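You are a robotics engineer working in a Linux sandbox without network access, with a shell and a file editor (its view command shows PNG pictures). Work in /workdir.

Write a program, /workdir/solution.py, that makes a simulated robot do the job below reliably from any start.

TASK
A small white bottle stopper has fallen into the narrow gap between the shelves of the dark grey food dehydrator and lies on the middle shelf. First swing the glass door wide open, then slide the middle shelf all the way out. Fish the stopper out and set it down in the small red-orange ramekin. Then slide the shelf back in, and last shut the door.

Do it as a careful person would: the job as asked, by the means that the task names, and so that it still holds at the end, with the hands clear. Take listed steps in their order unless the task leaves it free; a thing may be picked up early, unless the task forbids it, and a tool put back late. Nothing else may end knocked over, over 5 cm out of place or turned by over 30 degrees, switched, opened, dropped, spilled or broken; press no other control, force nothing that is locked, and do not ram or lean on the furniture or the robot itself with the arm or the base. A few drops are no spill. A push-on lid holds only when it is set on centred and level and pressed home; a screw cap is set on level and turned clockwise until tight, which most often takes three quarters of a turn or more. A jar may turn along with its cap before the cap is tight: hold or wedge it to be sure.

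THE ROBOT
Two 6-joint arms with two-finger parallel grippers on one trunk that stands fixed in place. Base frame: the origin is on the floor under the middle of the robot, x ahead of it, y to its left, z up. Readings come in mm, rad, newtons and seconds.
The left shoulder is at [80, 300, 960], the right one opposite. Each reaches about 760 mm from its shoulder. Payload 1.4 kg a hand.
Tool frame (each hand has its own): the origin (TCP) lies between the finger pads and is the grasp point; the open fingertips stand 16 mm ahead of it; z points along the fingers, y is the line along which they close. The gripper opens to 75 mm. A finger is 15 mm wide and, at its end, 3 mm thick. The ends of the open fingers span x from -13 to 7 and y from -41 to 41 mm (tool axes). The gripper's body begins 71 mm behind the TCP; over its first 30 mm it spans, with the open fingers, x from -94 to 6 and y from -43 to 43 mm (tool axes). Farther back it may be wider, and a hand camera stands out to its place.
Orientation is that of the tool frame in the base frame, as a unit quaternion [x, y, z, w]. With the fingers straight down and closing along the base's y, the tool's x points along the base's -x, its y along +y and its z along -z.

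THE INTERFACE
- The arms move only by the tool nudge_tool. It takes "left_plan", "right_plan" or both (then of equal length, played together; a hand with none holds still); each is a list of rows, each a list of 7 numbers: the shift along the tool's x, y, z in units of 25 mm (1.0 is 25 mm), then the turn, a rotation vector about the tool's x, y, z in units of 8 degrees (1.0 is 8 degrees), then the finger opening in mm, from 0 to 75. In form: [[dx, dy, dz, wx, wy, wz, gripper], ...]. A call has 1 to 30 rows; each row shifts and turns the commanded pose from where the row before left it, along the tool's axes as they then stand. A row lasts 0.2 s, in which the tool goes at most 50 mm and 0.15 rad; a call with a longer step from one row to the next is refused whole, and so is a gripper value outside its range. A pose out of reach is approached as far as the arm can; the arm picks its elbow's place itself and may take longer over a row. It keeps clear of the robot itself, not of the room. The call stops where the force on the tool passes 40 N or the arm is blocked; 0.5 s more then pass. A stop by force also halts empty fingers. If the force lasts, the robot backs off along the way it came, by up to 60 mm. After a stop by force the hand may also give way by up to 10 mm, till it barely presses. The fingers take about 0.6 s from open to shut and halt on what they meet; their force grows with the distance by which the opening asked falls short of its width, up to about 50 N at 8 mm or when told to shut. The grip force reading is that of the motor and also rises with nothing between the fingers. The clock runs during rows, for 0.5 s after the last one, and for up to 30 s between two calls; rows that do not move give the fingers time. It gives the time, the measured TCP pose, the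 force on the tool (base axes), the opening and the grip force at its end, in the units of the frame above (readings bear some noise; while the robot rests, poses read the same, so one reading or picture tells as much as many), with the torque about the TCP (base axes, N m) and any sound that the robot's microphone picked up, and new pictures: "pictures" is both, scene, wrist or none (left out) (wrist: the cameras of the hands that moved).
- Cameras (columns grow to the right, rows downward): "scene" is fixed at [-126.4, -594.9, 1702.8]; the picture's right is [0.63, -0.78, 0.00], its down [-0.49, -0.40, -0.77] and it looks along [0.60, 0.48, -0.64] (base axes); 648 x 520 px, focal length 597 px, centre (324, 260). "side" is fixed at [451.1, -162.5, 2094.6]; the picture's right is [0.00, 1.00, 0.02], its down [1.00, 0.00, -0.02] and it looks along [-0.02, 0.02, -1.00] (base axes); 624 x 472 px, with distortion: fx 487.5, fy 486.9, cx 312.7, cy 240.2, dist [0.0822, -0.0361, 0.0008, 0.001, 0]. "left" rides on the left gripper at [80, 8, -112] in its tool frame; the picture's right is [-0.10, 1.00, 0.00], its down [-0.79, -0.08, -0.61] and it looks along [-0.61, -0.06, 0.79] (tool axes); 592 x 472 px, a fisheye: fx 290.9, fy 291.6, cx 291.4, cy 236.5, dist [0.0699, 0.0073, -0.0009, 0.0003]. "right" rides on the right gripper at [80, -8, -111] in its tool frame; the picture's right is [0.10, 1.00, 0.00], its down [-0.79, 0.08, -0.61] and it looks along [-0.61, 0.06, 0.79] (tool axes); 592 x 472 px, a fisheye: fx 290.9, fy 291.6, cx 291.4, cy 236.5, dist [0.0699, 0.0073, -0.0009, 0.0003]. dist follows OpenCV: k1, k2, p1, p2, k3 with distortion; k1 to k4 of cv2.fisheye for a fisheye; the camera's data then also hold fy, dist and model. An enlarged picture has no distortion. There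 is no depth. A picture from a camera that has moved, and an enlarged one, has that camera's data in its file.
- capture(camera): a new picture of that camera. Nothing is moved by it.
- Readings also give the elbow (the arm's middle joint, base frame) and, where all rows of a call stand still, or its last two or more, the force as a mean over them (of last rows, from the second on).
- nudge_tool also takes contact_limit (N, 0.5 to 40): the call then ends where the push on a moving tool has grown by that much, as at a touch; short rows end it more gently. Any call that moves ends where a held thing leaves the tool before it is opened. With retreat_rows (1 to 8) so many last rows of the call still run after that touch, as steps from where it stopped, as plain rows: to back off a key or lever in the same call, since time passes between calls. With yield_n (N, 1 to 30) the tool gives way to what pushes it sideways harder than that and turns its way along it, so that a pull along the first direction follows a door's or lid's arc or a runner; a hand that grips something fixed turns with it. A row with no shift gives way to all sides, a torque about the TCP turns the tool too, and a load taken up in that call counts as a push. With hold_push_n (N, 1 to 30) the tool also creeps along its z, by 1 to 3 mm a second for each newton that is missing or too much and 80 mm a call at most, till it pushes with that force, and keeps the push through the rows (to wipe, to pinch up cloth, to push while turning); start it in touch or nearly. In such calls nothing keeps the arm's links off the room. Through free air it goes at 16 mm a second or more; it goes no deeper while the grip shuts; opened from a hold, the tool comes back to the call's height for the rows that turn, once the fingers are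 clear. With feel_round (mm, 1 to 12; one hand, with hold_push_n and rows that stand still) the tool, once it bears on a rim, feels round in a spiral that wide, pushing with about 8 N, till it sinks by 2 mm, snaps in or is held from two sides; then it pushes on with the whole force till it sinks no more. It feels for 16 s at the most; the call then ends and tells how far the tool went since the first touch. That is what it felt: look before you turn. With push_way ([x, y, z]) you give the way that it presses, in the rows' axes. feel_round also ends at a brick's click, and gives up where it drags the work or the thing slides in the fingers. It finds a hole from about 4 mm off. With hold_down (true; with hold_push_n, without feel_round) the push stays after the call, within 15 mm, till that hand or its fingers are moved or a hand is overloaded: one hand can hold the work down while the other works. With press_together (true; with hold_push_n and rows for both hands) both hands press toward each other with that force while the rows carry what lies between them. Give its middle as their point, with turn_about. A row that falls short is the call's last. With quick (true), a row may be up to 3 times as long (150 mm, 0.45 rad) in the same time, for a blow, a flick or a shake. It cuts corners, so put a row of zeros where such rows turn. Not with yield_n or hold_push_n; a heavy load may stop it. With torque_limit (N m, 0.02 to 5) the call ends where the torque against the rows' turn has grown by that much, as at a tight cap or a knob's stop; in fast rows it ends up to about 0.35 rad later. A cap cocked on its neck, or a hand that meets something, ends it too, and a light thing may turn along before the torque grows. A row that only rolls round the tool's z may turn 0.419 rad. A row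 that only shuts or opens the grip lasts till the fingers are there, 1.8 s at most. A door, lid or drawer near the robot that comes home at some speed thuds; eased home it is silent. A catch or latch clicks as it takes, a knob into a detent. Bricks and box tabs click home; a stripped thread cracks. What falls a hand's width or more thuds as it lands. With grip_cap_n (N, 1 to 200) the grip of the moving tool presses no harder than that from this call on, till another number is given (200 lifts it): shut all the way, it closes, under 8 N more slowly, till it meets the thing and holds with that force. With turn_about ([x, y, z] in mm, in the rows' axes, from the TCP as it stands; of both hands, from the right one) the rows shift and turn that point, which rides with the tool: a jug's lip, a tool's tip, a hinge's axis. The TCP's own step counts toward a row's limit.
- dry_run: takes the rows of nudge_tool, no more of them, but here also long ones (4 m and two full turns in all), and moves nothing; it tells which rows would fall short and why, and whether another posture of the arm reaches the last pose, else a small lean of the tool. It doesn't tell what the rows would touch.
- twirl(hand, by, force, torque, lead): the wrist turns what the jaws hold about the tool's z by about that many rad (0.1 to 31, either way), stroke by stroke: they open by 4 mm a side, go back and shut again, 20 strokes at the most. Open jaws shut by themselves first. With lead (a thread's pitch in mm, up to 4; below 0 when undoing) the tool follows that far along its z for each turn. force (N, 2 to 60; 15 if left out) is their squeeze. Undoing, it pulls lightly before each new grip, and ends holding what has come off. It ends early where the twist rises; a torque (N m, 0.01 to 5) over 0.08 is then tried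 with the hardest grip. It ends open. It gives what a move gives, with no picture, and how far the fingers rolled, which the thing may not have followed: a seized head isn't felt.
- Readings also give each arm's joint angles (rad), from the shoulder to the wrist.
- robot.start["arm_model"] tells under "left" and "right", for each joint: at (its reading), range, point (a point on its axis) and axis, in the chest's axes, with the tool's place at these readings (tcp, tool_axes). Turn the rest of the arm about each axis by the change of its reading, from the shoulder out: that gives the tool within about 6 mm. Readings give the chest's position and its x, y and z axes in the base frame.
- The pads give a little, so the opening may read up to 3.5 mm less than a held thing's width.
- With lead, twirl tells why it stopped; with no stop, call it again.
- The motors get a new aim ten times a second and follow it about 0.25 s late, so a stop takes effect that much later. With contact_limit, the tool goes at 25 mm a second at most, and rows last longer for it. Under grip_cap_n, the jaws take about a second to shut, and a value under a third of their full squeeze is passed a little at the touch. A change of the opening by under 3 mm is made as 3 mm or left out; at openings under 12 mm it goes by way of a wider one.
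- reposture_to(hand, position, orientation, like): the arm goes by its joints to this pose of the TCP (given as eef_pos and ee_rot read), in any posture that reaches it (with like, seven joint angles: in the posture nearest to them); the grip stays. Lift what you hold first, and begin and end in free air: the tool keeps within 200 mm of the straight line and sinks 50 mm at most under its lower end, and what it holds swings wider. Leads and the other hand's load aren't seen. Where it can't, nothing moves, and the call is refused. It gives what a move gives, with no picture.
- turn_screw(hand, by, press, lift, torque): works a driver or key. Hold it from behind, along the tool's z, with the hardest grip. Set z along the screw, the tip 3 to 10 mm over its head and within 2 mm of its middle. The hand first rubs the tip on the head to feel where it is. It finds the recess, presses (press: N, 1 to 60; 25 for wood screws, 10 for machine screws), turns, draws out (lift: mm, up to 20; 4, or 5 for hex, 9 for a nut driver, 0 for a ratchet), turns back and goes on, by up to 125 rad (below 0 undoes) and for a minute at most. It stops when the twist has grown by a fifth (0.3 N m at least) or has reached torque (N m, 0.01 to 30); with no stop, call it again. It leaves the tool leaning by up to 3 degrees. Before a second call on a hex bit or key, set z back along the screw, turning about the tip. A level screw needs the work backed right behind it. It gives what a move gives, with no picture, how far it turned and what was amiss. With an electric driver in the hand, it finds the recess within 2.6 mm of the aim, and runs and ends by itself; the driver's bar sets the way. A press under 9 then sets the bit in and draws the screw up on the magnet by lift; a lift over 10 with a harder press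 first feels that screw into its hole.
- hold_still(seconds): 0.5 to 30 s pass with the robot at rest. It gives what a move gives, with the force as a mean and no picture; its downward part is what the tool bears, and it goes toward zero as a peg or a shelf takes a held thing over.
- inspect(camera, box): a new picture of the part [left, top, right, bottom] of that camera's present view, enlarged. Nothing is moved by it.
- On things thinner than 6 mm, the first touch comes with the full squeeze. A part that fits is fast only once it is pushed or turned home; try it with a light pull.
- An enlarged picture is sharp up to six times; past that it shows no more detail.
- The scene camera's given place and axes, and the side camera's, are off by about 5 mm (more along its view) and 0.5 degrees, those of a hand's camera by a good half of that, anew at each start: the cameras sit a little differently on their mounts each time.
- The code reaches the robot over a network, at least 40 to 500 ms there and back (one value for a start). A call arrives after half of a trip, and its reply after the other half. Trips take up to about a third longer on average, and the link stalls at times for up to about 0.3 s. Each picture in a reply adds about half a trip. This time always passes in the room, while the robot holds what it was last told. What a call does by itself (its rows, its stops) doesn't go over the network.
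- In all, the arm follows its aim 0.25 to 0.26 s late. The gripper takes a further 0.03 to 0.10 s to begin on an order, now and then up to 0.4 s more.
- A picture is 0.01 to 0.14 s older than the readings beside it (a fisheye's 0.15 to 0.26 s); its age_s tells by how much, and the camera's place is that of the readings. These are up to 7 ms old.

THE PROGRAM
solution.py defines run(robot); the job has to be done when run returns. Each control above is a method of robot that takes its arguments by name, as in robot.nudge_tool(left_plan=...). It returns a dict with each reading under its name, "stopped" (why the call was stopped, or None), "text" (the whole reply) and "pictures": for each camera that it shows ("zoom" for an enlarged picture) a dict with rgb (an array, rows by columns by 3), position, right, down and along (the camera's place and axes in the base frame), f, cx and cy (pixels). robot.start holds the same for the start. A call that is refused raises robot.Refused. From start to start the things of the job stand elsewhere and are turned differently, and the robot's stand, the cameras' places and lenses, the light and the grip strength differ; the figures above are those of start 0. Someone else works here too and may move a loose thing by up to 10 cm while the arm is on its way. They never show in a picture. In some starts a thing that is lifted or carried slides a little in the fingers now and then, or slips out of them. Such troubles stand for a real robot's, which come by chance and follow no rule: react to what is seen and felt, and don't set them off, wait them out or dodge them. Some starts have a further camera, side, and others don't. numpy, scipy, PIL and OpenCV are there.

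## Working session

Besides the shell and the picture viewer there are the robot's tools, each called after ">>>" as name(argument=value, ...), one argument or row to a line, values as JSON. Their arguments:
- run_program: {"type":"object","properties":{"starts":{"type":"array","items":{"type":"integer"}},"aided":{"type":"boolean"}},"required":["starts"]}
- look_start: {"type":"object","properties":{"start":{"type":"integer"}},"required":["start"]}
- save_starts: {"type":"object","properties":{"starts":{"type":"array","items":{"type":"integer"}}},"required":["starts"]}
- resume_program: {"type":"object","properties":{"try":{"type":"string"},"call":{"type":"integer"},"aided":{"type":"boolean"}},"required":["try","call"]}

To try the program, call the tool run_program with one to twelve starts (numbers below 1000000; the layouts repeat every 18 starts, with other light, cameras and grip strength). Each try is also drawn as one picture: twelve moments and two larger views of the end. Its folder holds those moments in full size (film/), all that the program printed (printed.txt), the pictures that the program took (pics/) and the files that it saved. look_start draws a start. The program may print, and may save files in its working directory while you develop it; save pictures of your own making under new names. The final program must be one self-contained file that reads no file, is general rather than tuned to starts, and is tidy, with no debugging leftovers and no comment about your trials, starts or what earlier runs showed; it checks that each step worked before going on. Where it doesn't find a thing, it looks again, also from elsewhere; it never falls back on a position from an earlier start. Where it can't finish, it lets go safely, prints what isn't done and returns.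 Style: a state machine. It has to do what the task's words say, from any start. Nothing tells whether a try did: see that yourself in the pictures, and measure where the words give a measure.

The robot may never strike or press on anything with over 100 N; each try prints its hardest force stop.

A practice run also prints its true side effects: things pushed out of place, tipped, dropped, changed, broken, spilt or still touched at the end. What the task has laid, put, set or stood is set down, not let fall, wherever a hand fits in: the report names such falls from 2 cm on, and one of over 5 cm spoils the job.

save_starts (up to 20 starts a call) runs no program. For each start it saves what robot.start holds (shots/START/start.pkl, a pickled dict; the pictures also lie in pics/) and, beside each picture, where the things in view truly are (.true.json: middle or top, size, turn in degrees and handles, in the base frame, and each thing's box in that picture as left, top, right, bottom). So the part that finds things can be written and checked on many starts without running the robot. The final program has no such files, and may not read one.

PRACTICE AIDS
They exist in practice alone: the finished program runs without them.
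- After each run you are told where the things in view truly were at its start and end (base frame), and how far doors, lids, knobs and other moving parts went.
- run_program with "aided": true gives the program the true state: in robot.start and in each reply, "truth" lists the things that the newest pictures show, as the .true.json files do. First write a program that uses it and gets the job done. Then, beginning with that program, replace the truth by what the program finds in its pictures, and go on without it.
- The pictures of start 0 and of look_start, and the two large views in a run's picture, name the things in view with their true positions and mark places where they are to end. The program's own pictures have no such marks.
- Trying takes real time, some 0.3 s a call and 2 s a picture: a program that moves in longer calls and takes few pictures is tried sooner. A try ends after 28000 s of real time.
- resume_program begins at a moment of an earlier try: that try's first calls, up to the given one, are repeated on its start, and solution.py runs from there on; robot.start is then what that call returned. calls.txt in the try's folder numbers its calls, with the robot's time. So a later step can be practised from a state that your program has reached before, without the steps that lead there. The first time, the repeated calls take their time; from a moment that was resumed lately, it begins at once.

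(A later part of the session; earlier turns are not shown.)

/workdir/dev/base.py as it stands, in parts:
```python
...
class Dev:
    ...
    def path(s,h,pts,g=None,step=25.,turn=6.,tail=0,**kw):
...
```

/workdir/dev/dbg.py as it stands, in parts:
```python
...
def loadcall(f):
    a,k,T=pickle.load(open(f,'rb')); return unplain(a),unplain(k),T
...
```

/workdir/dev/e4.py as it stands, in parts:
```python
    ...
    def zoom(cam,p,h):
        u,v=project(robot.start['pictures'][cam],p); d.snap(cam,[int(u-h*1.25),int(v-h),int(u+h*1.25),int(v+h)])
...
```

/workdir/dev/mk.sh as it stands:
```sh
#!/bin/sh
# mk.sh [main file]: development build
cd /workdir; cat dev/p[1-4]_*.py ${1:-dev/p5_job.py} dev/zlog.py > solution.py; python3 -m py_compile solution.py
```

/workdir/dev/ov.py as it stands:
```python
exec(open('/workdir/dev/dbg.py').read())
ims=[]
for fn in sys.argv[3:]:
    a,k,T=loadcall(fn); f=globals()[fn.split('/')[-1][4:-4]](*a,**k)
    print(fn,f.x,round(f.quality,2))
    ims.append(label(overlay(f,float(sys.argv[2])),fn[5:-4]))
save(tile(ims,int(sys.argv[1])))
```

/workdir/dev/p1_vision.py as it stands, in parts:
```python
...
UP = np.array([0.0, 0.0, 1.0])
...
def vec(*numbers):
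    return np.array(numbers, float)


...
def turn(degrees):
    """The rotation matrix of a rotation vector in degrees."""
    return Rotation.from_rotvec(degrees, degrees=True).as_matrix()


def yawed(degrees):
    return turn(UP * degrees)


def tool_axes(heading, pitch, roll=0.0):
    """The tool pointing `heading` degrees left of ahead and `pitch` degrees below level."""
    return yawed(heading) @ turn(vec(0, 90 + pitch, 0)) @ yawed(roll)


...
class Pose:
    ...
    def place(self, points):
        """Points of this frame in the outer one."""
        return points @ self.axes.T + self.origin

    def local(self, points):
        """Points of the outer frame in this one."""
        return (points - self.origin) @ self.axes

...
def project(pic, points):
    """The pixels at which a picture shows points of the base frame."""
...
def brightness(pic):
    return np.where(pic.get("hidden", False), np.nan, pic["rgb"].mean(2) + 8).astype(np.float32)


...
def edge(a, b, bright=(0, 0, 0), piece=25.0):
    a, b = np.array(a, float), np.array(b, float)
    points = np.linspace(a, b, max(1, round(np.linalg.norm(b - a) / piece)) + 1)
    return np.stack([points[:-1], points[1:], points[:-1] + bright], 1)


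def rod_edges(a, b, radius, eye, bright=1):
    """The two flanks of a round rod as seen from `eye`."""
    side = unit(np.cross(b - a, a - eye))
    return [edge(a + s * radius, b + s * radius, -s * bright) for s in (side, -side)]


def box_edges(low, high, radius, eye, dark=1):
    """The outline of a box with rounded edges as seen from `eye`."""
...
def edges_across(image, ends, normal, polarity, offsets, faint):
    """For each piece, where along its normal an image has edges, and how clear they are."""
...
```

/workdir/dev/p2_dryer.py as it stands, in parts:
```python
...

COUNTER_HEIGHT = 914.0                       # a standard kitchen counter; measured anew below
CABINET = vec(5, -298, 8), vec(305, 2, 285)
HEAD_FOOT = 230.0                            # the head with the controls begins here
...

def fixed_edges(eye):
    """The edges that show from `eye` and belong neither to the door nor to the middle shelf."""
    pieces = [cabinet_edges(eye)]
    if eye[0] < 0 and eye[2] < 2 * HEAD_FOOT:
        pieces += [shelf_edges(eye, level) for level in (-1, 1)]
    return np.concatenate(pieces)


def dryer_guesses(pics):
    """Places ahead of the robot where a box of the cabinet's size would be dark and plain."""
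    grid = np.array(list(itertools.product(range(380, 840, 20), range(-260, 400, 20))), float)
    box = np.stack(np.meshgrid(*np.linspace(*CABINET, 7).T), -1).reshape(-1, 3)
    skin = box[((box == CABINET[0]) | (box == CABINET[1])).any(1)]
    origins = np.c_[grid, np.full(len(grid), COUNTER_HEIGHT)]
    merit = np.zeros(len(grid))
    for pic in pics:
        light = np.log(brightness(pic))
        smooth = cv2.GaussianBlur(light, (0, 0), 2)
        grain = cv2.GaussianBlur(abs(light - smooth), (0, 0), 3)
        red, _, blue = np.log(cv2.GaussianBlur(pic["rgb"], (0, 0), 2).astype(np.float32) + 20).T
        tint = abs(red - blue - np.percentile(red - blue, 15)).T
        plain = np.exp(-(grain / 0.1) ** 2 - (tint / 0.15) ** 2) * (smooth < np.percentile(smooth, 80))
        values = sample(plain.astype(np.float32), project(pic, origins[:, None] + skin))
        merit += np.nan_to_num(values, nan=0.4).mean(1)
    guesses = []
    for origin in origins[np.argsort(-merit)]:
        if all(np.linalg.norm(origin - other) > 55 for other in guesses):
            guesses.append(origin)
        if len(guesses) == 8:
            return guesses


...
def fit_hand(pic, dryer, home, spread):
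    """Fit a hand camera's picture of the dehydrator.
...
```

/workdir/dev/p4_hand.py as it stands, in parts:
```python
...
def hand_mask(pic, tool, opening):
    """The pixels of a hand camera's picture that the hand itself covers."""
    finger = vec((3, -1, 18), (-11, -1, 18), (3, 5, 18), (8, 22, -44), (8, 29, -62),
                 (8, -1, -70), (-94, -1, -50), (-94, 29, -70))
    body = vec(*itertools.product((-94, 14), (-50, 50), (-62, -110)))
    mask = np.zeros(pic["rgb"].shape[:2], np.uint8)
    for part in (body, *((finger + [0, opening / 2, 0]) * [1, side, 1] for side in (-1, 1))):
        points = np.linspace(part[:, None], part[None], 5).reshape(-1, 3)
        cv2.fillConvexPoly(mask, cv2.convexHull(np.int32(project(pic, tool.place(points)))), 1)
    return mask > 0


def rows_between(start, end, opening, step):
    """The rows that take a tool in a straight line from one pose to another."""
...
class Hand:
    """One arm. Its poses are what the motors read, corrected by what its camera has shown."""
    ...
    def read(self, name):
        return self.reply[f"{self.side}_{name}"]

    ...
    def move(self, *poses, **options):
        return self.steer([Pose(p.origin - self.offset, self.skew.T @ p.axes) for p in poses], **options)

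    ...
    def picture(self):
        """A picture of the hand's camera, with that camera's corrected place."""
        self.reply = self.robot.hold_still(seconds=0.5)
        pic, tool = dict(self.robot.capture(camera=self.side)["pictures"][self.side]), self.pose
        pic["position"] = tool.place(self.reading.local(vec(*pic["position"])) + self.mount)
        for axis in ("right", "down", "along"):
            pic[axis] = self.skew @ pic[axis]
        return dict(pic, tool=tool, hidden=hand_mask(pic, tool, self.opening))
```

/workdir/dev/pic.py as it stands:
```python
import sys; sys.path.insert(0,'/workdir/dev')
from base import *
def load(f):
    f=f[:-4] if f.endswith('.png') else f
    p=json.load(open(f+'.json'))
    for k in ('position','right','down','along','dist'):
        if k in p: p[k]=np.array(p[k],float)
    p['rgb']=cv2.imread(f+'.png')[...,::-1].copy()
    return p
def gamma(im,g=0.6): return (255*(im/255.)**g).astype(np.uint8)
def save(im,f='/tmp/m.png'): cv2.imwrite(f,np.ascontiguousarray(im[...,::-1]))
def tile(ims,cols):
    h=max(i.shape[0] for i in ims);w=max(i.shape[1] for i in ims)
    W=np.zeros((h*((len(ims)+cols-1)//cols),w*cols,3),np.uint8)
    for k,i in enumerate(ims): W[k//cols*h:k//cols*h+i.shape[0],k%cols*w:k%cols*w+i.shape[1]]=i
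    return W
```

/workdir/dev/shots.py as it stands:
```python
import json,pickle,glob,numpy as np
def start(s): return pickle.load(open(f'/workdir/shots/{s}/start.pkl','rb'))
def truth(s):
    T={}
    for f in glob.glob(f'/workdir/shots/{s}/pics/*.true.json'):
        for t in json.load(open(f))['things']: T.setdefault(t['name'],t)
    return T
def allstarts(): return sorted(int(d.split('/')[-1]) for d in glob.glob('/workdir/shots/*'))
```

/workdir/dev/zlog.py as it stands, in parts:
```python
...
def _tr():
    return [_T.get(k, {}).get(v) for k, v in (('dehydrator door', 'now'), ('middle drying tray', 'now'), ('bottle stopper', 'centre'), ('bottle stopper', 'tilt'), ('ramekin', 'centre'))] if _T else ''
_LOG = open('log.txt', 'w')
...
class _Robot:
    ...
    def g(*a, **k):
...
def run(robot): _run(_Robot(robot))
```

View /tmp/m.png

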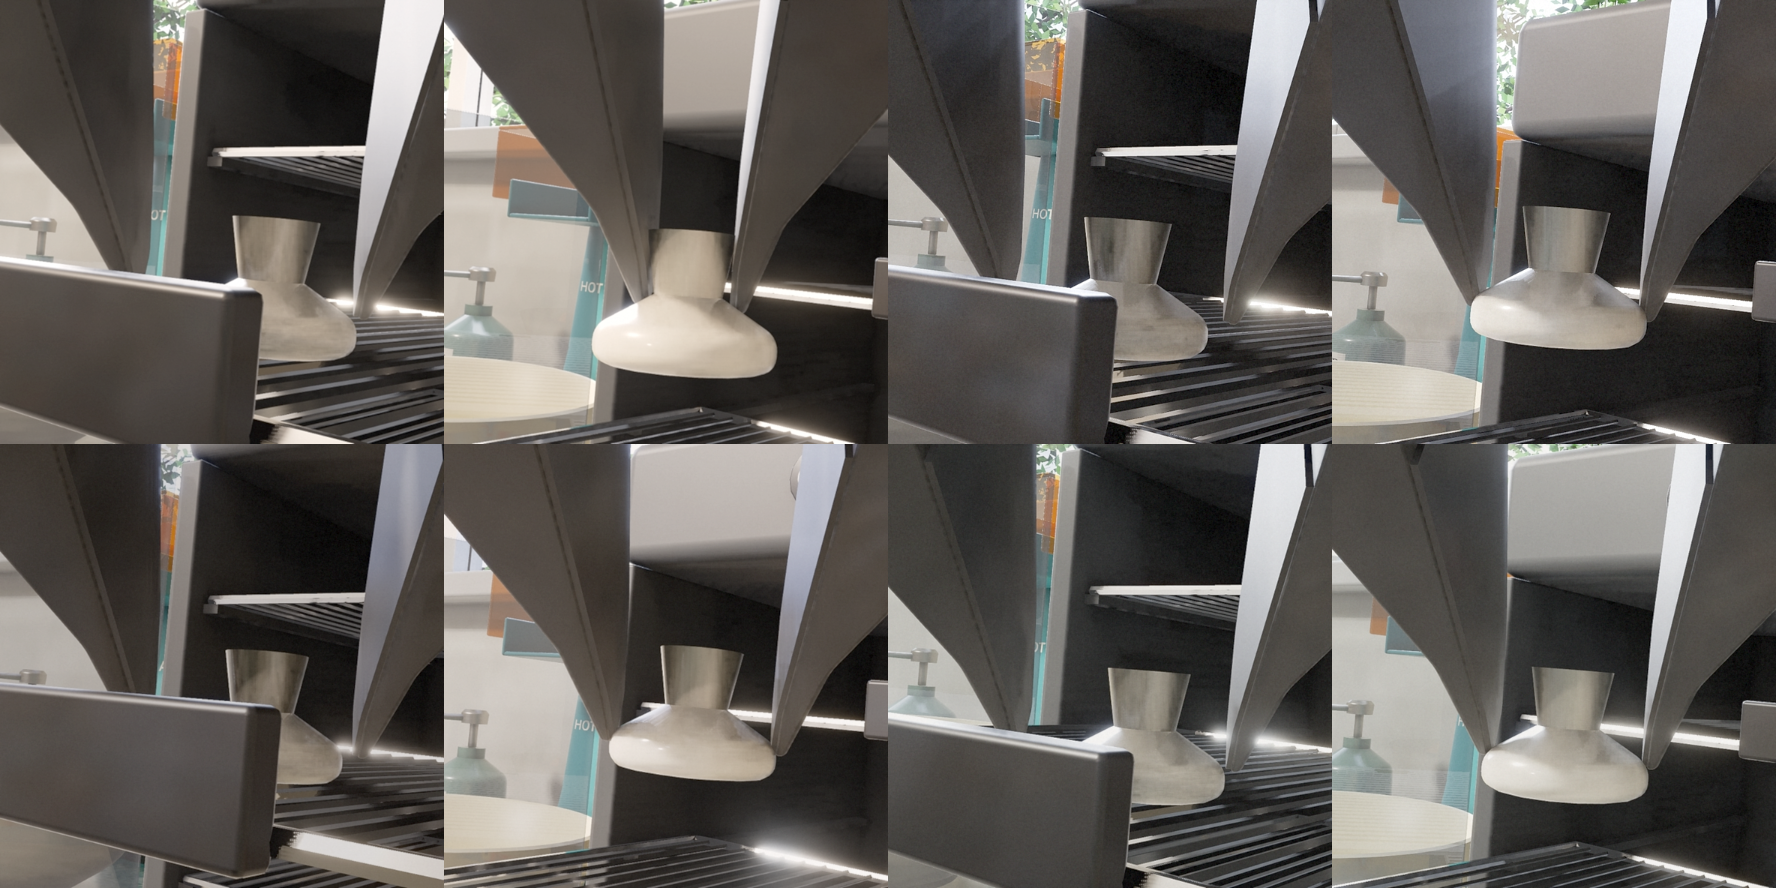

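```bash
cd /workdir; python3 - <<'E'
s=open('dev/p2_dryer.py').read()
a=s.index("COUNTER_HEIGHT");b=s.index("def fixed_edges")
s=s[:a]+'''COUNTER_HEIGHT = 914.0                            # the standard one, as a first guess
WALLS = vec((5, -298, 8), (305, 2, 230))          # boxes are given by two opposite corners
HEAD = vec((5, -298, 230), (305, 2, 285))
MOUTH = vec((5, -288, 18), (5, -8, 230))
GLASS = vec((-2.5, -296, 10), (2.5, 0, 230))
TAB = vec((7, -178, 108), (15, -118, 128))        # the middle shelf's pull tab
RAIL = vec((15, -276, 108), (19, -20, 112))       # the middle shelf's front rail
BAR = vec(-31, -268, 120)                         # the middle of the door's handle
SHELF_PITCH = 60.0
SHELF_TRAVEL = 180.0
DOOR_TRAVEL = 110.0                               # degrees


def swung(points, angle):
    """Where points of the shut door lie when it stands open by `angle` degrees."""
    return points @ yawed(angle)


def cabinet_edges(eye):
    head, walls = box_edges(*HEAD, 6, eye, dark=0), box_edges(*WALLS, 2, eye)
    pieces = [head[head[:, :2, 2].max(1) > HEAD[0, 2] + 7],
              walls[walls[:, :2, 2].min(1) < WALLS[1, 2] - 3]]
    if eye[0] < -abs(eye[2] - HEAD[0, 2]) / 2:
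        (x, right, floor), (_, left, roof) = MOUTH
        brow = rod_edges(vec(x + 6, right + 9, roof + 6), vec(x + 6, left - 9, roof + 6), 6, eye)
        pieces.append(min(brow, key=lambda e: e[0, 0, 2]))
        pieces += [edge([x, y, floor + 5], [x, y, roof - 5], [0, out, 0])
                   for y, out in ((left, 1), (right, -1))]
    return np.concatenate(pieces)


def shelf_edges(eye, level=0):
    """The tab and the front rail of the lower (-1), middle (0) or upper (1) shelf."""
    rise = level * SHELF_PITCH * UP
    rail = box_edges(*RAIL + rise, 0.5, eye, dark=-1)
    ends = rail[:, :2, 1]
    shows = (np.ptp(ends, axis=1) > 5) & (abs(ends - TAB[:, 1].mean()).min(1) > 36)
    return np.concatenate([box_edges(*TAB + rise, 1, eye, dark=0), rail[shows]])


def door_edges(eye, angle):
    """The outline of the glass and of its bar, as points of the shut door."""
    eye = swung(eye, -angle)
    pieces = rod_edges(BAR - 30 * UP, BAR + 30 * UP, 5, eye, bright=int(angle < 20))
    if angle > 5:
        glass = box_edges(*GLASS, 0.5, eye)
        pieces.append(glass[glass[:, :2, 1].min(1) < -10])
    return np.concatenate(pieces)


'''+s[b:]
s=s.replace("2 * HEAD_FOOT","1.5 * HEAD[1, 2]")
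s=s.replace('''    box = np.stack(np.meshgrid(*np.linspace(*CABINET, 7).T), -1).reshape(-1, 3)
    skin = box[((box == CABINET[0]) | (box == CABINET[1])).any(1)]''','''    box = np.stack(np.meshgrid(*np.linspace(WALLS[0], HEAD[1], 7).T), -1).reshape(-1, 3)
    skin = box[((box == WALLS[0]) | (box == HEAD[1])).any(1)]''')
open('dev/p2_dryer.py','w').write(s)
s=open('dev/p4_hand.py').read()
s=s.replace("body = vec(*itertools.product((-94, 14), (-50, 50), (-62, -110)))","body = vec(*itertools.product((-94, 9), (-45, 45), (-62, -110)))")
open('dev/p4_hand.py','w').write(s)
E
cat > dev/bundle.py <<'E'
exec(open('/workdir/dev/dbg.py').read())
np.set_printoptions(precision=1)
files=sorted(sum([glob.glob(f'/workdir/runs/{r}/*fit_hand.pkl') for r in sys.argv[1:]],[]))
D=[]
for fn in files:
    (pic,dry,home,spread),k,T=loadcall(fn)
    th,out=T['dehydrator door']['now'],T['middle drying tray']['now']
    f=fit_hand(pic,dry,[0]*6+[th,out],list(spread[:6])+[.01,.01])
    D.append([pic,dry,f.x,brightness(pic),fn])
PAR=[(WALLS,(0,0)),(WALLS,(0,1)),(WALLS,(0,2)),(WALLS,(1,0)),(WALLS,(1,1)),(HEAD,(0,0)),(HEAD,(0,1)),(HEAD,(1,0)),(HEAD,(1,1)),(HEAD,(1,2)),
 (MOUTH,(0,0)),(MOUTH,(0,1)),(MOUTH,(1,1)),(MOUTH,(1,2)),(GLASS,(0,0)),(GLASS,(0,1)),(GLASS,(0,2)),(GLASS,(1,0)),(GLASS,(1,2)),
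 (TAB,(0,0)),(TAB,(0,1)),(TAB,(0,2)),(TAB,(1,0)),(TAB,(1,1)),(TAB,(1,2)),(RAIL,(0,0)),(RAIL,(0,2)),(RAIL,(1,0)),(RAIL,(1,2)),(BAR,0),(BAR,1)]
m0=np.array([a[i] for a,i in PAR]); sd=np.full(len(PAR),4.); sd[-2:]=.1
def model(pic,dry,x,eye):
    tcp=pic['tool'].origin
    p=np.concatenate([fixed_edges(eye),swung(door_edges(eye,x[6]),x[6]),shelf_edges(eye+[x[7],0,0])-[x[7],0,0]])
    return project(pic,(dry.place(p)-tcp-x[:3])@turn(x[3:6])+tcp)
for it,wid in enumerate((3,3,2,2,1.5,1.5,1,1,1,1)):
    n=len(PAR);N=n+6*len(D);H=np.zeros((N,N));g=np.zeros(N);Q=[]
    for j,(pic,dry,x,im,fn) in enumerate(D):
        tcp=pic['tool'].origin
        eye=dry.local(tcp+x[:3]+turn(x[3:6])@(pic['position']-tcp))
        px=model(pic,dry,x,eye);run=px[:,1]-px[:,0]
        nor=np.c_[run[:,1],-run[:,0]]/(np.linalg.norm(run,axis=1)[:,None]+1e-9)
        pol=np.sign(np.round(((px[:,2]-px[:,0])*nor).sum(1),4))
        off=np.arange(-12,12,.25)
        pl,cl,seen=edges_across(im,px[:,:2],nor,pol,off,.03)
        w=cl*np.exp(-.5*(pl/wid)**2);b=w.argmax(1);w=w.max(1);r=pl[np.arange(len(b)),b]
        Q.append(w.sum()/seen[:,48].sum())
        J=[]
        for a,i in PAR:
            a[i]+=1e-3;q=model(pic,dry,x,eye);a[i]-=1e-3
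            J.append(((q-px)[:,:2].mean(1)*nor).sum(1)*1e3 if q.shape==px.shape else np.zeros(len(px)))
        for d in np.eye(8)[:6]: J.append(((model(pic,dry,x+d*1e-3,eye)-px)[:,:2].mean(1)*nor).sum(1)*1e3)
        J=np.array(J).T;idx=np.r_[np.arange(n),n+6*j+np.arange(6)]
        H[np.ix_(idx,idx)]+=(w*J.T)@J;g[idx]+=(w*r)@J
    m=np.array([a[i] for a,i in PAR])
    H[:n,:n]+=np.diag(1/sd**2);g[:n]+=(m0-m)/sd**2;H+=np.eye(N)*1e-2
    for (p,q),c in (((19,22),11),((20,23),-148),((21,24),118)):
        v=np.zeros(N);v[[p,q]]=.5;H+=np.outer(v,v)*25;g+=v*25*(c-v[:n]@m)
    d=np.linalg.solve(H,g)
    for (a,i),e in zip(PAR,d): a[i]+=e
    for j,e in enumerate(D): e[2][:6]+=d[n+6*j:n+6*j+6]
    print(it,'q %.3f'%np.mean(Q))
for k in 'WALLS HEAD MOUTH GLASS TAB RAIL BAR'.split(): print(k,globals()[k].round(1).tolist())
print(np.sqrt(np.diag(np.linalg.inv(H)))[:n])
E
time python3 dev/bundle.py 011_start0 012_start4 012_start16 012_start17
```

```text
0 q 0.688
1 q 0.717
2 q 0.682
3 q 0.690
4 q 0.653
5 q 0.660
6 q 0.602
7 q 0.610
8 q 0.614
9 q 0.617
WALLS [[1.5, -297.0, 9.7], [315.1, -3.4, 230.0]]
HEAD [[11.8, -297.4, 230.0], [308.6, 5.2, 286.9]]
MOUTH [[0.8, -284.7, 18.0], [5.0, -15.1, 228.3]]
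GLASS [[-2.0, -295.5, 13.1], [3.1, 0.0, 228.5]]
TAB [[9.0, -176.8, 108.2], [13.1, -119.3, 127.8]]
RAIL [[18.0, -276.0, 109.3], [16.8, -20.0, 113.5]]
BAR [-31.0, -268.0, 120.0]
[0.5 0.3 0.3 2.5 0.6 0.7 0.3 3.  0.8 0.5 0.5 0.2 0.5 0.3 0.3 0.3 0.3 0.2 0.3 0.3 0.2 0.2 0.3 0.2 0.2 0.3 0.2 0.3 0.2 0.1 0.1]
real	1m33.977s
user	1m41.742s
sys	0m0.514s
```

```bash
cd /workdir; cat > dev/e6.py <<'E'
def run(robot):
    p=robot.capture(camera='right')['pictures']['right']
    for q in ([592,128,1150],[592,-170,1165],[592,-170,930],[592,128,930],[600,-20,1032],[309,229,1134]):
        u,v=project(p,vec(*q)+[-3,8,13]); h=45
        u=min(max(u,h),592-h);v=min(max(v,h),472-h)
        robot.inspect(camera='right',box=[int(u-h),int(v-h),int(u+h),int(v+h)])
E
dev/mk.sh dev/e6.py
```

```text
(no output)
```

>>> resume_program(
  try="011_start0",
  call=21,
)

```text
start 0: the program ran to its end; ended at 51 s after 7 calls; force stops 0; side effects: none; picture: runs/013_start0/film.png
truly, at the start (base frame, mm): dehydrator door middle [586.0, -24.0, 1034.0], turned to 0.0 degrees (shut 0.0, open 110.0); middle drying tray middle [711.0, -20.0, 1024.0], slid to 0.0 (shut 0.0, open 180.0); bottle stopper middle [647.0, -20.0, 1038.0], turned 90.0 degrees; ramekin middle [761.0, -391.0, 935.0], turned 144.0 degrees; apple ring middle [506.0, -326.0, 928.0], turned -90.0 degrees; apple ring middle [506.0, -254.0, 928.0], turned -90.0 degrees; blue fruit board middle [542.0, -290.0, 919.0], turned -90.0 degrees; apple ring middle [578.0, -326.0, 928.0], turned -90.0 degrees; apple ring middle [578.0, -254.0, 928.0], turned -90.0 degrees; linen chest top drawer middle [607.0, 296.0, 768.0], slid to 0.0 (shut 0.0, open 400.0); bowl cabinet drawer middle [608.0, -221.0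, 769.0], slid to 0.0 (shut 0.0, open 400.0); popcorn bowl middle [642.0, 310.0, 960.0], turned -90.0 degrees; smoothie glass middle [480.0, 630.0, 979.0], turned 90.0 degrees; linen chest second drawer middle [607.0, 296.0, 603.0], slid to -0.0 (shut 0.0, open 400.0); strawberry middle [-19.0, -594.0, 934.0], turned 46.0 degrees
truly, at the end (base frame, mm): dehydrator door middle [445.0, 181.0, 1034.0], turned to 110.0 degrees (shut 0.0, open 110.0); middle drying tray middle [711.0, -20.0, 1024.0], slid to 0.0 (shut 0.0, open 180.0); bottle stopper middle [647.0, -20.0, 1038.0], turned 90.0 degrees; ramekin middle [761.0, -391.0, 935.0], turned 144.0 degrees; dehydrator power key middle [589.0, 30.0, 1171.0], slid to -0.0 (shut 0.0, open 3.0); apple ring middle [506.0, -254.0, 928.0], turned -90.0 degrees; top drying tray middle [711.0, -20.0, 1084.0], slid to 0.0 (shut 0.0, open 180.0); apple ring middle [578.0, -254.0, 928.0], turned -90.0 degrees; bottom drying tray middle [711.0, -20.0, 964.0], slid to 0.0 (shut 0.0, open 180.0); blue fruit board middle [542.0, -290.0, 919.0], turned -90.0 degrees; apple ring middle [506.0, -326.0, 928.0], turned -90.0 degrees; smoothie glass middle [480.0, 630.0, 979.0], turned 90.0 degrees; apple ring middle [578.0, -326.0, 928.0], turned -90.0 degrees; food dehydrator middle [742.0, -20.0, 1056.0], turned -90.0 degrees; bowl cabinet drawer middle [608.0, -221.0, 769.0], slid to 0.0 (shut 0.0, open 400.0); kernel measuring cup middle [742.0, 170.0, 942.0], turned -90.0 degrees
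truly, parts that move: dehydrator door turns from 0 (shut) to 110 (open) degrees: 0 at the start, 0 to 110 on the way, 110 at the end; middle drying tray slides from 0 (shut) to 180 (open) mm: 0 at the start, 0 to 0 on the way, 0 at the end; linen chest top drawer slides from 0 (shut) to 400 (open) mm: 0 at the start, 0 to 0 on the way, 0 at the end; bowl cabinet drawer slides from 0 (shut) to 400 (open) mm: 0 at the start, 0 to 0 on the way, 0 at the end; linen chest second drawer slides from 0 (shut) to 400 (open) mm: -0 at the start, -0 to -0 on the way, -0 at the end; dehydrator power key slides from 0 (shut) to 3 (open) mm: -0 at the start, -0 to -0 on the way, -0 at the end; top drying tray slides from 0 (shut) to 180 (open) mm: 0 at the start, 0 to 0 on the way, 0 at the end; bottom drying tray slides from 0 (shut) to 180 (open) mm: 0 at the start, 0 to 0 on the way, 0 at the end
```

```bash
cd /workdir; python3 - <<'E'
import glob,cv2,sys
sys.path.insert(0,'dev')
from pic import *
r=sorted(glob.glob('runs/*start0*'))[-1];print(r)
save(tile([gamma(load(f)['rgb'],.5)[::-1,::-1] for f in sorted(glob.glob(f'{r}/pics/*zoom.png'))],3))
E
```

```text
runs/013_start0
```

View /tmp/m.png

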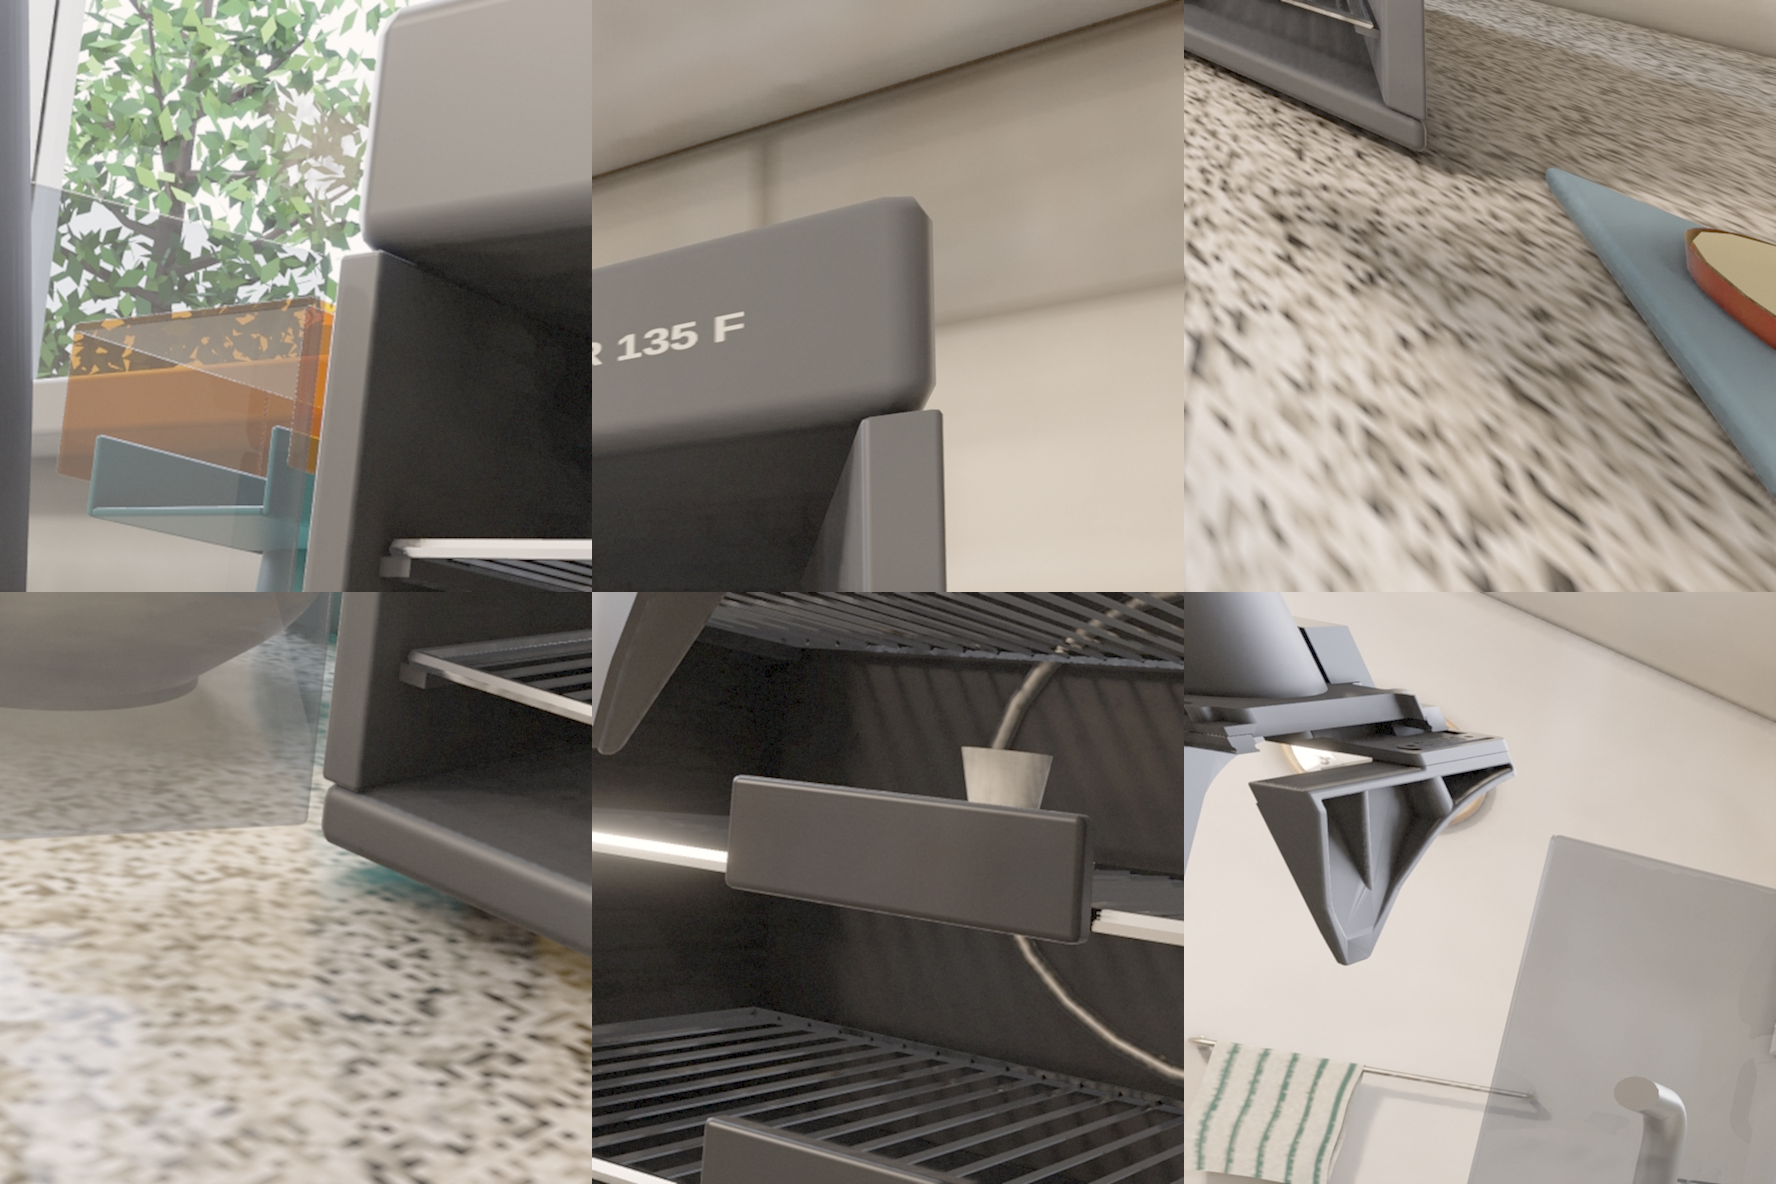

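```bash
cd /workdir; python3 - <<'E'
s=open('dev/p2_dryer.py').read()
a=s.index("WALLS =");b=s.index("BAR =")
s=s[:a]+'''WALLS = vec((5, -298, 8), (305, 2, 230))          # boxes are given by two opposite corners
HEAD = vec((9, -297, 230), (305, 1, 285))
MOUTH = vec((5, -286, 22), (5, -10, 230))
GLASS = vec((-2, -296, 12), (3, 0, 228))
TAB = vec((9, -177, 108), (13, -119, 128))        # the middle shelf's pull tab
RAIL = vec((14, -276, 109), (14, -20, 113))       # the face of the middle shelf's front rail
'''+s[b:]
a=s.index("def cabinet_edges");b=s.index("def door_edges")
s=s[:a]+'''def cabinet_edges(eye):
    head, walls = box_edges(*HEAD, 6, eye, dark=0), box_edges(*WALLS, 1, eye)
    pieces = [head[head[:, :2, 2].max(1) > HEAD[0, 2] + 7],
              walls[walls[:, :2, 2].min(1) < WALLS[1, 2] - 3]]
    if eye[0] < -abs(eye[2] - HEAD[0, 2]) / 2:
        (x, right, floor), (_, left, roof) = MOUTH
        pieces += [edge([x, y, floor + 5], [x, y, roof - 5], [0, out, 0])
                   for y, out in ((left, 1), (right, -1))]
    return np.concatenate(pieces)


def shelf_edges(eye, level=0):
    """The tab and the front rail of the lower (-1), middle (0) or upper (1) shelf."""
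    tab, ((x, right, low), (_, left, high)) = np.array([TAB, RAIL]) + level * SHELF_PITCH * UP
    spans = (right, tab[0, 1] - 6), (left, tab[1, 1] + 6)
    return np.concatenate([box_edges(*tab, 1, eye, dark=0),
                           *(edge([x, a, z], [x, b, z], inward * UP)
                             for a, b in spans for z, inward in ((low, 1), (high, -1)))])


'''+s[b:]
open('dev/p2_dryer.py','w').write(s)
s=open('dev/bundle.py').read()
s=s.replace("(MOUTH,(1,2)),","(HEAD,(0,2)),").replace("(RAIL,(1,0)),","(RAIL,(1,1)),")
s=s.replace("((21,24),118)):","((21,24),118),((1,4),-148),((6,8),-148),((11,12),-148)):")
s=s.replace("    d=np.linalg.solve(H,g)","    v=np.zeros(N);v[[0,10]]=1,-1;H+=np.outer(v,v)*25;g+=v*25*(0-v[:n]@m)\n    d=np.linalg.solve(H,g)")
s=s.replace("for k in 'WALLS","pickle.dump([(e[4],e[2]) for e in D],open('/tmp/bundle.pkl','wb'))\nfor k in 'WALLS")
open('dev/bundle.py','w').write(s)
E
time python3 dev/bundle.py 011_start0 012_start4 012_start16 012_start17
```

```text
0 q 0.759
1 q 0.776
2 q 0.744
3 q 0.746
4 q 0.715
5 q 0.716
6 q 0.658
7 q 0.663
8 q 0.666
9 q 0.668
WALLS [[6.7, -297.8, 7.8], [305.7, 1.4, 230.0]]
HEAD [[8.0, -297.0, 229.8], [307.1, 1.0, 286.1]]
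MOUTH [[6.5, -285.5, 22.0], [5.0, -9.7, 230.0]]
GLASS [[-2.5, -295.1, 13.5], [3.3, 0.0, 228.3]]
TAB [[9.3, -176.5, 108.2], [12.5, -119.6, 127.8]]
RAIL [[16.7, -276.0, 109.8], [14.0, -20.2, 113.6]]
BAR [-30.9, -268.0, 120.0]
[0.4 0.2 0.3 2.5 0.3 0.5 0.3 3.  0.4 0.4 0.4 0.2 0.3 3.7 0.3 0.3 0.3 0.2 0.3 0.2 0.2 0.2 0.3 0.2 0.2 0.2 0.2 3.7 0.2 0.1 0.1]
real	1m8.292s
user	1m15.344s
sys	0m0.507s
```

```bash
cd /workdir; python3 - <<'E'
s=open('dev/p2_dryer.py').read()
a=s.index("WALLS =");b=s.index("BAR =")
s=s[:a]+'''WALLS = vec((6.5, -298, 8), (306, 1.6, 230))      # boxes are given by two opposite corners
HEAD = vec((7.5, -297, 230), (306, 1, 286))
MOUTH = vec((6.5, -285.6, 22), (6.5, -10, 230))
GLASS = vec((-2.5, -295, 13.5), (3, 0, 228))
TAB = vec((9, -176.5, 108), (13, -119.5, 128))    # the middle shelf's pull tab
RAIL = vec((16.5, -276, 109.8), (16.5, -20, 113.6))  # the face of that shelf's front rail
'''+s[b:]
open('dev/p2_dryer.py','w').write(s)
E
cat > dev/replay.py <<'E'
exec(open('/workdir/dev/dbg.py').read())
for r in sys.argv[1:]:
  print(r)
  for fn in sorted(glob.glob(f'/workdir/runs/{r}/*fit_hand.pkl')):
    (pic,dry,home,spread),k,T=loadcall(fn)
    f=fit_hand(pic,dry,home,spread)
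    tcp=pic['tool'].origin+f.x[:3]
    js=json.load(open(fn.replace(fn.split('/')[-1],'pics/%s_right.json'%fn.split('/')[-1][:3]))) if 0 else None
    print(fn[-16:-13],f.x[:6],'door %.1f/%.1f shelf %.1f/%.1f'%(f.x[6],T['dehydrator door']['now'],f.x[7],T['middle drying tray']['now']),'q %.2f'%f.quality)
E
python3 dev/replay.py 011_start0 012_start4 012_start16 012_start17; R=runs/012_start16; python3 dev/ov.py 2 1.6 $(ls $R/*_fit_hand.pkl | sed -n '2p;5p;7p;8p')
```

```text
011_start0
006 [ 5.3 -3.1 -4.8 -4.   2.   1. ] door -0.0/0.0 shelf 0.0/0.0 q 0.66
009 [-3.6  4.7 -0.3  0.3  0.1 -0.9] door -0.0/0.0 shelf -0.0/0.0 q 0.64
018 [-5.3  3.2  0.5  1.6 -0.2 -1.1] door 39.8/39.9 shelf 0.0/0.0 q 0.68
023 [ 5.9 -2.3 -0.  -1.5 -0.8  0.4] door 109.0/110.0 shelf -0.0/0.0 q 0.75
026 [ 5.4 13.7 -1.5  0.1  1.1 -3.7] door 110.0/110.0 shelf -0.0/0.0 q 0.72
029 [-0.8 -0.9  3.7  0.4  1.5 -0.2] door 110.0/110.0 shelf -0.0/0.0 q 0.70
041 [ 1.  -3.6  2.5 -0.8  0.5  0. ] door 110.0/110.0 shelf 180.1/180.0 q 0.75
044 [-4.3 -6.9  8.   0.6  0.2  2. ] door 109.6/110.0 shelf 179.4/180.0 q 0.63
047 [ 2.1 -1.1 -1.1 -0.2 -0.5  1.2] door 110.0/110.0 shelf 179.6/180.0 q 0.64
051 [-0.7  5.7  0.6 -0.3 -0.1 -0.1] door 109.9/110.0 shelf 179.9/180.0 q 0.65
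012_start4
006 [15.1  2.1 10.1 -1.8 -1.   0.5] door 0.0/0.0 shelf -0.0/0.0 q 0.55
009 [-3.6 -0.1  1.6 -0.   0.1 -0.4] door -0.0/0.0 shelf -0.0/0.0 q 0.59
017 [-0.3 -0.7 -0.6 -0.  -0.7 -0.4] door 39.5/39.7 shelf 0.0/0.0 q 0.68
022 [ 2.6  3.   2.6  0.1 -0.3  0. ] door 109.4/110.0 shelf -0.0/0.0 q 0.73
025 [-1.7 -1.1  4.9 -0.3  1.4 -1.4] door 110.0/110.0 shelf -0.0/0.0 q 0.67
028 [-0.2  4.5  3.3  0.2  1.4 -0.5] door 110.0/110.0 shelf 0.0/0.0 q 0.61
041 [ 0.6 12.2  3.1  0.2  1.1  0.4] door 110.0/110.0 shelf 183.8/180.0 q 0.76
044 [ 5.  -0.5  0.7 -0.3 -0.3  0.5] door 109.9/110.0 shelf 179.2/180.0 q 0.62
047 [ 1.1 -1.1 -0.1 -0.1 -0.4  1.1] door 110.0/110.0 shelf 179.7/180.0 q 0.61
056 [-0.4  6.9  0.2 -0.2 -0.   0.2] door 109.9/110.0 shelf 179.7/180.0 q 0.64
012_start16
006 [14.7  4.3 14.2  2.3 -1.5 -1.7] door -0.0/0.0 shelf -0.0/0.0 q 0.57
009 [-1.2  9.4  0.2  0.1 -0.2 -1.5] door -0.0/0.0 shelf -0.0/0.0 q 0.58
018 [-1.7 -0.7 -0.5 -0.4  0.7 -1.5] door 38.8/39.0 shelf 0.0/0.0 q 0.72
023 [ 2.9  2.   1.5 -0.4  0.6  0.7] door 109.2/110.0 shelf -0.0/0.0 q 0.75
026 [ 1.2 12.6  6.   1.3 -0.6  0.2] door 110.0/110.0 shelf -0.0/0.0 q 0.64
029 [ 0.   1.6  4.3  0.1  1.9 -1.3] door 110.0/110.0 shelf -0.0/0.0 q 0.75
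042 [-1.  -1.3  3.2  0.2  1.4 -0.2] door 110.0/110.0 shelf 178.1/180.0 q 0.73
045 [ 4.6  4.6 -2.1 -1.3  0.1 -0.9] door 109.4/110.0 shelf 179.0/180.0 q 0.62
048 [ 2.8  2.2 -1.9  0.1 -0.8  0.1] door 110.0/110.0 shelf 179.1/180.0 q 0.66
057 [-3.9  5.2 -1.3  0.1 -0.6 -1. ] door 109.9/110.0 shelf 179.0/180.0 q 0.68
012_start17
006 [13.7 -2.7 -6.6  0.5  2.5  1. ] door 0.0/0.0 shelf -0.0/0.0 q 0.63
009 [-0.9  2.1  1.1  0.2 -0.  -0.8] door -0.0/0.0 shelf -0.0/0.0 q 0.62
020 [-5.4  5.6  4.2  1.9 -0.6 -1.4] door 39.9/40.0 shelf -0.0/0.0 q 0.72
025 [ 2.  -4.2  0.1 -2.2  0.8  0.4] door 108.9/109.6 shelf -0.0/0.0 q 0.78
028 [ 9.3  5.7  3.3 -0.2  1.  -1.5] door 110.0/109.6 shelf -0.0/0.0 q 0.68
031 [-0.4 -0.7  3.   0.2  1.2 -0.4] door 110.0/109.6 shelf -0.0/0.0 q 0.70
043 [-1.1 -0.   1.6 -0.3  1.1  0.3] door 110.0/109.6 shelf 182.7/178.7 q 0.77
046 [-5.5 -2.   5.   0.3  0.3 -0.5] door 109.2/109.6 shelf 177.7/178.7 q 0.61
049 [ 3.7  4.  -0.3 -0.5 -0.2 -0.7] door 109.9/109.6 shelf 178.8/178.7 q 0.64
058 [ 2.   5.7  1.8 -0.6  0.3 -1.3] door 109.9/109.6 shelf 178.7/178.7 q 0.65
runs/012_start16/009_fit_hand.pkl [-1.2  9.4  0.2  0.1 -0.2 -1.5 -0.  -0. ] 0.58
runs/012_start16/026_fit_hand.pkl [  1.2  12.6   6.    1.3  -0.6   0.2 110.   -0. ] 0.64
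runs/012_start16/042_fit_hand.pkl [ -1.   -1.3   3.2   0.2   1.4  -0.2 110.  178.1] 0.73
runs/012_start16/045_fit_hand.pkl [  4.6   4.6  -2.1  -1.3   0.1  -0.9 109.4 179. ] 0.62
```

View /tmp/m.png

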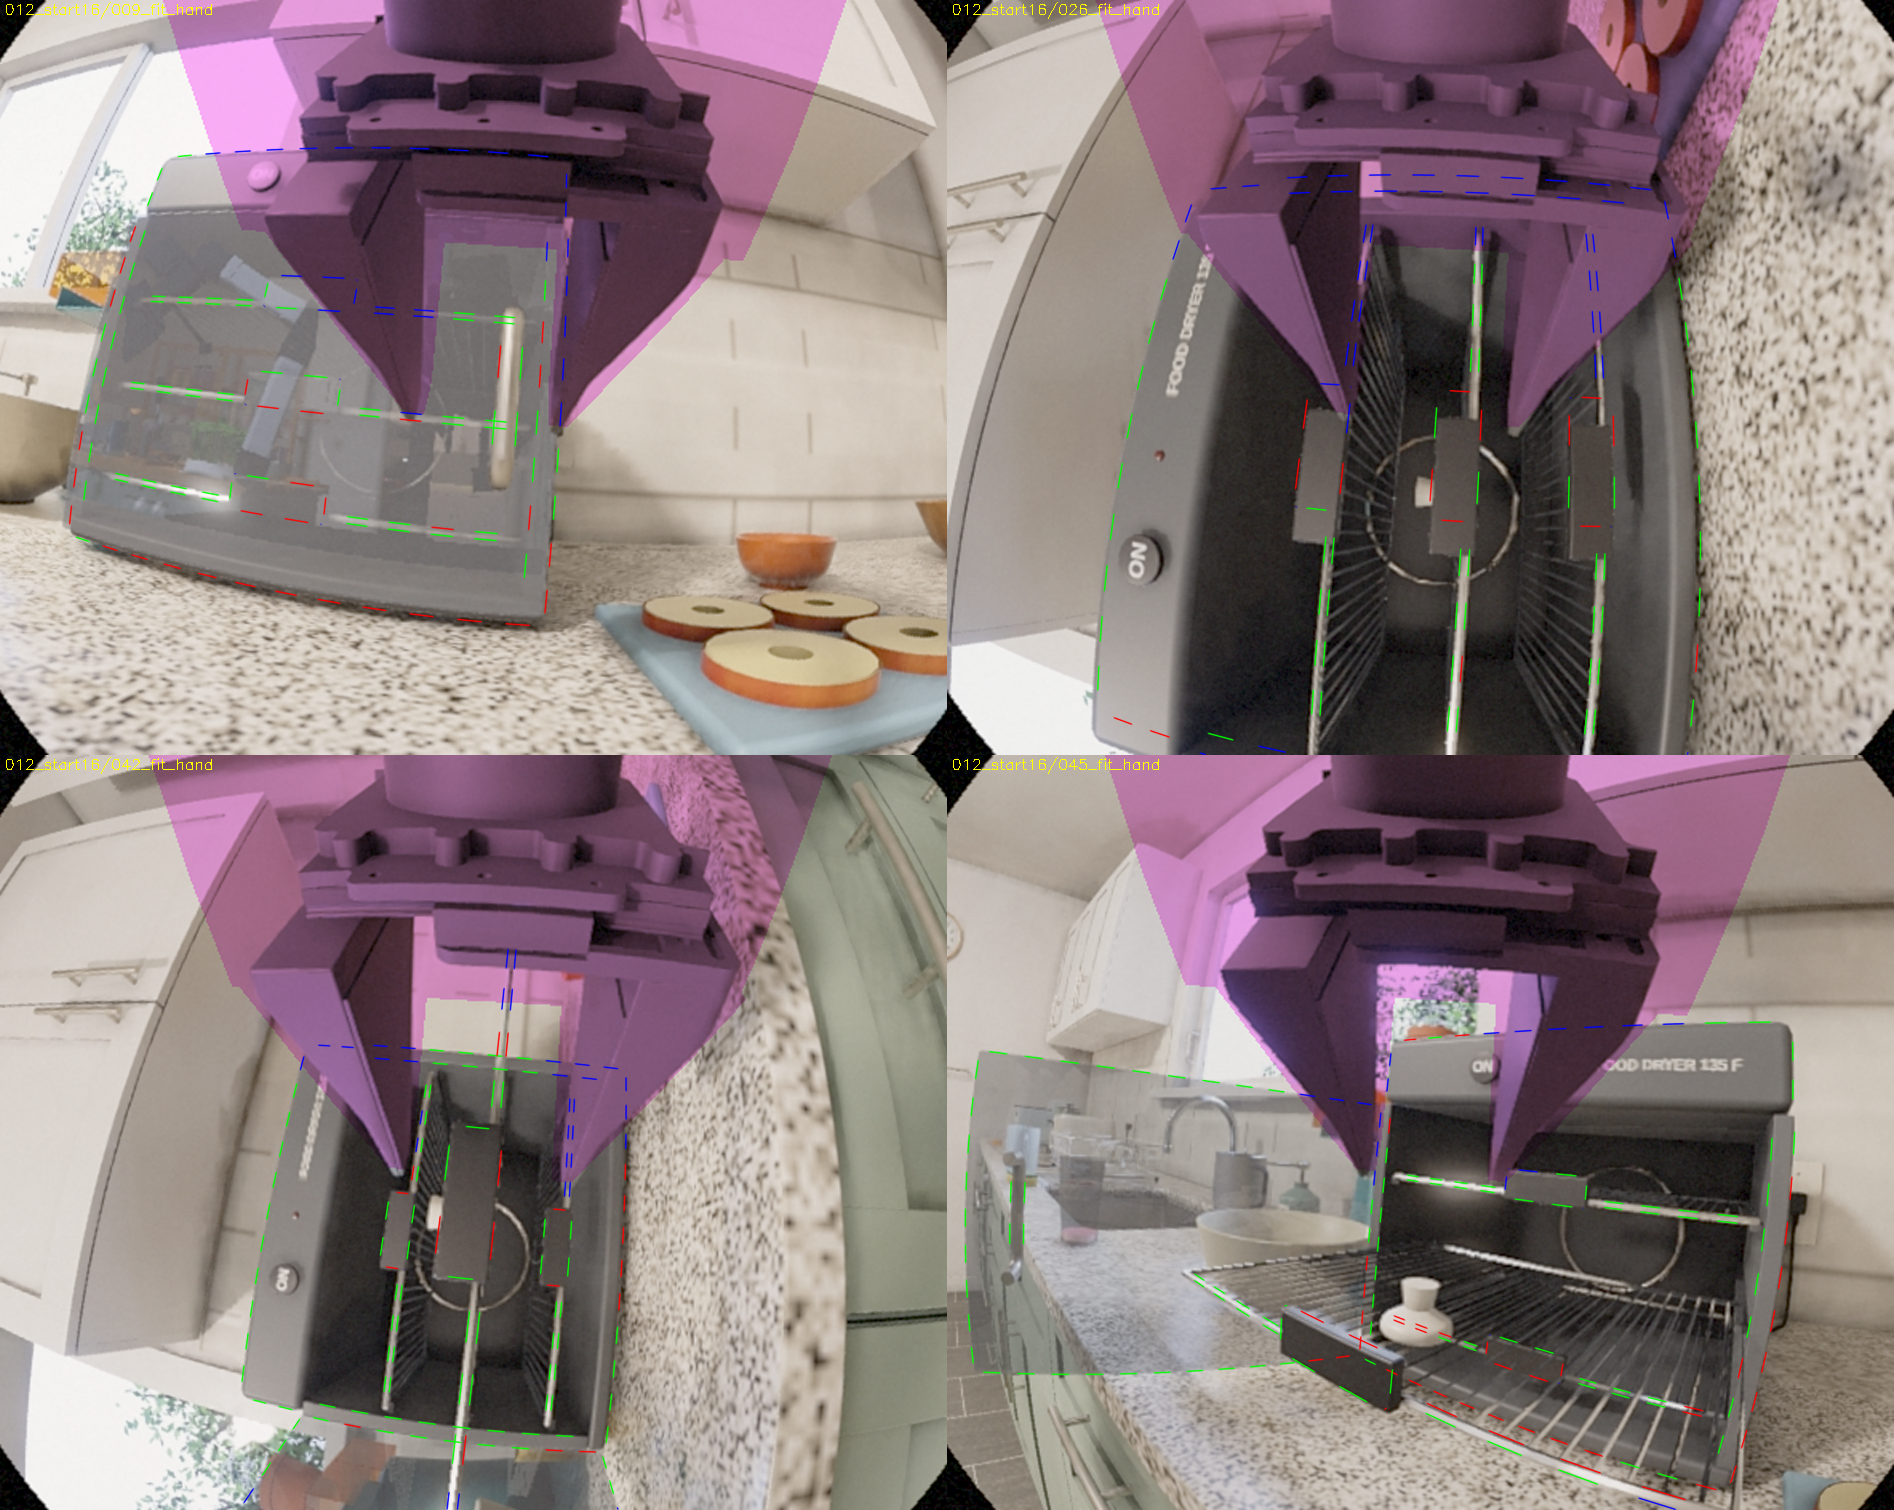

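```bash
cd /workdir; cat > dev/e6.py <<'E'
def run(robot):
    R=Hand(robot,'right'); R.asked_opening=0
    robot.inspect(camera='right',box=[220,110,380,270])
    hd=-7.6
    for pitch in (15,20,25,30,35):
        for roll in (0,):
            lo,hi=600,800
            for i in range(7):
                m=(lo+hi)/2
                p=Pose(vec(80,-300,965)+yawed(hd)@[m,0,0],tool_axes(hd,pitch,roll))
                t=robot.dry_run(right_plan=rows_between(R.aim,p,0,30))['text']
                if 'short' in t and 'would fall short' in t: hi=m; last=t
                else: lo=m; good=t
            print(pitch,lo)
    print(last[:600]);print(good[:300])
    for pitch,m in ((30,670),(30,685),(30,700),(25,700),(25,715),(20,715),(20,730)):
        p=Pose(vec(80,-300,1010)+yawed(hd)@[m,0,0],tool_axes(hd,pitch))
        ok=R.move(p); q=R.reading
        print(pitch,m,ok,np.hypot(*(q.origin[:2]-[80,-300])).round(1),q.origin[2],np.degrees(np.arcsin(-q.axes[2,2])).round(1),R.read('joint angles'),[l for l in R.reply['text'].split('\n') if 'reach' in l])
E
dev/mk.sh dev/e6.py
```

```text
(no output)
```

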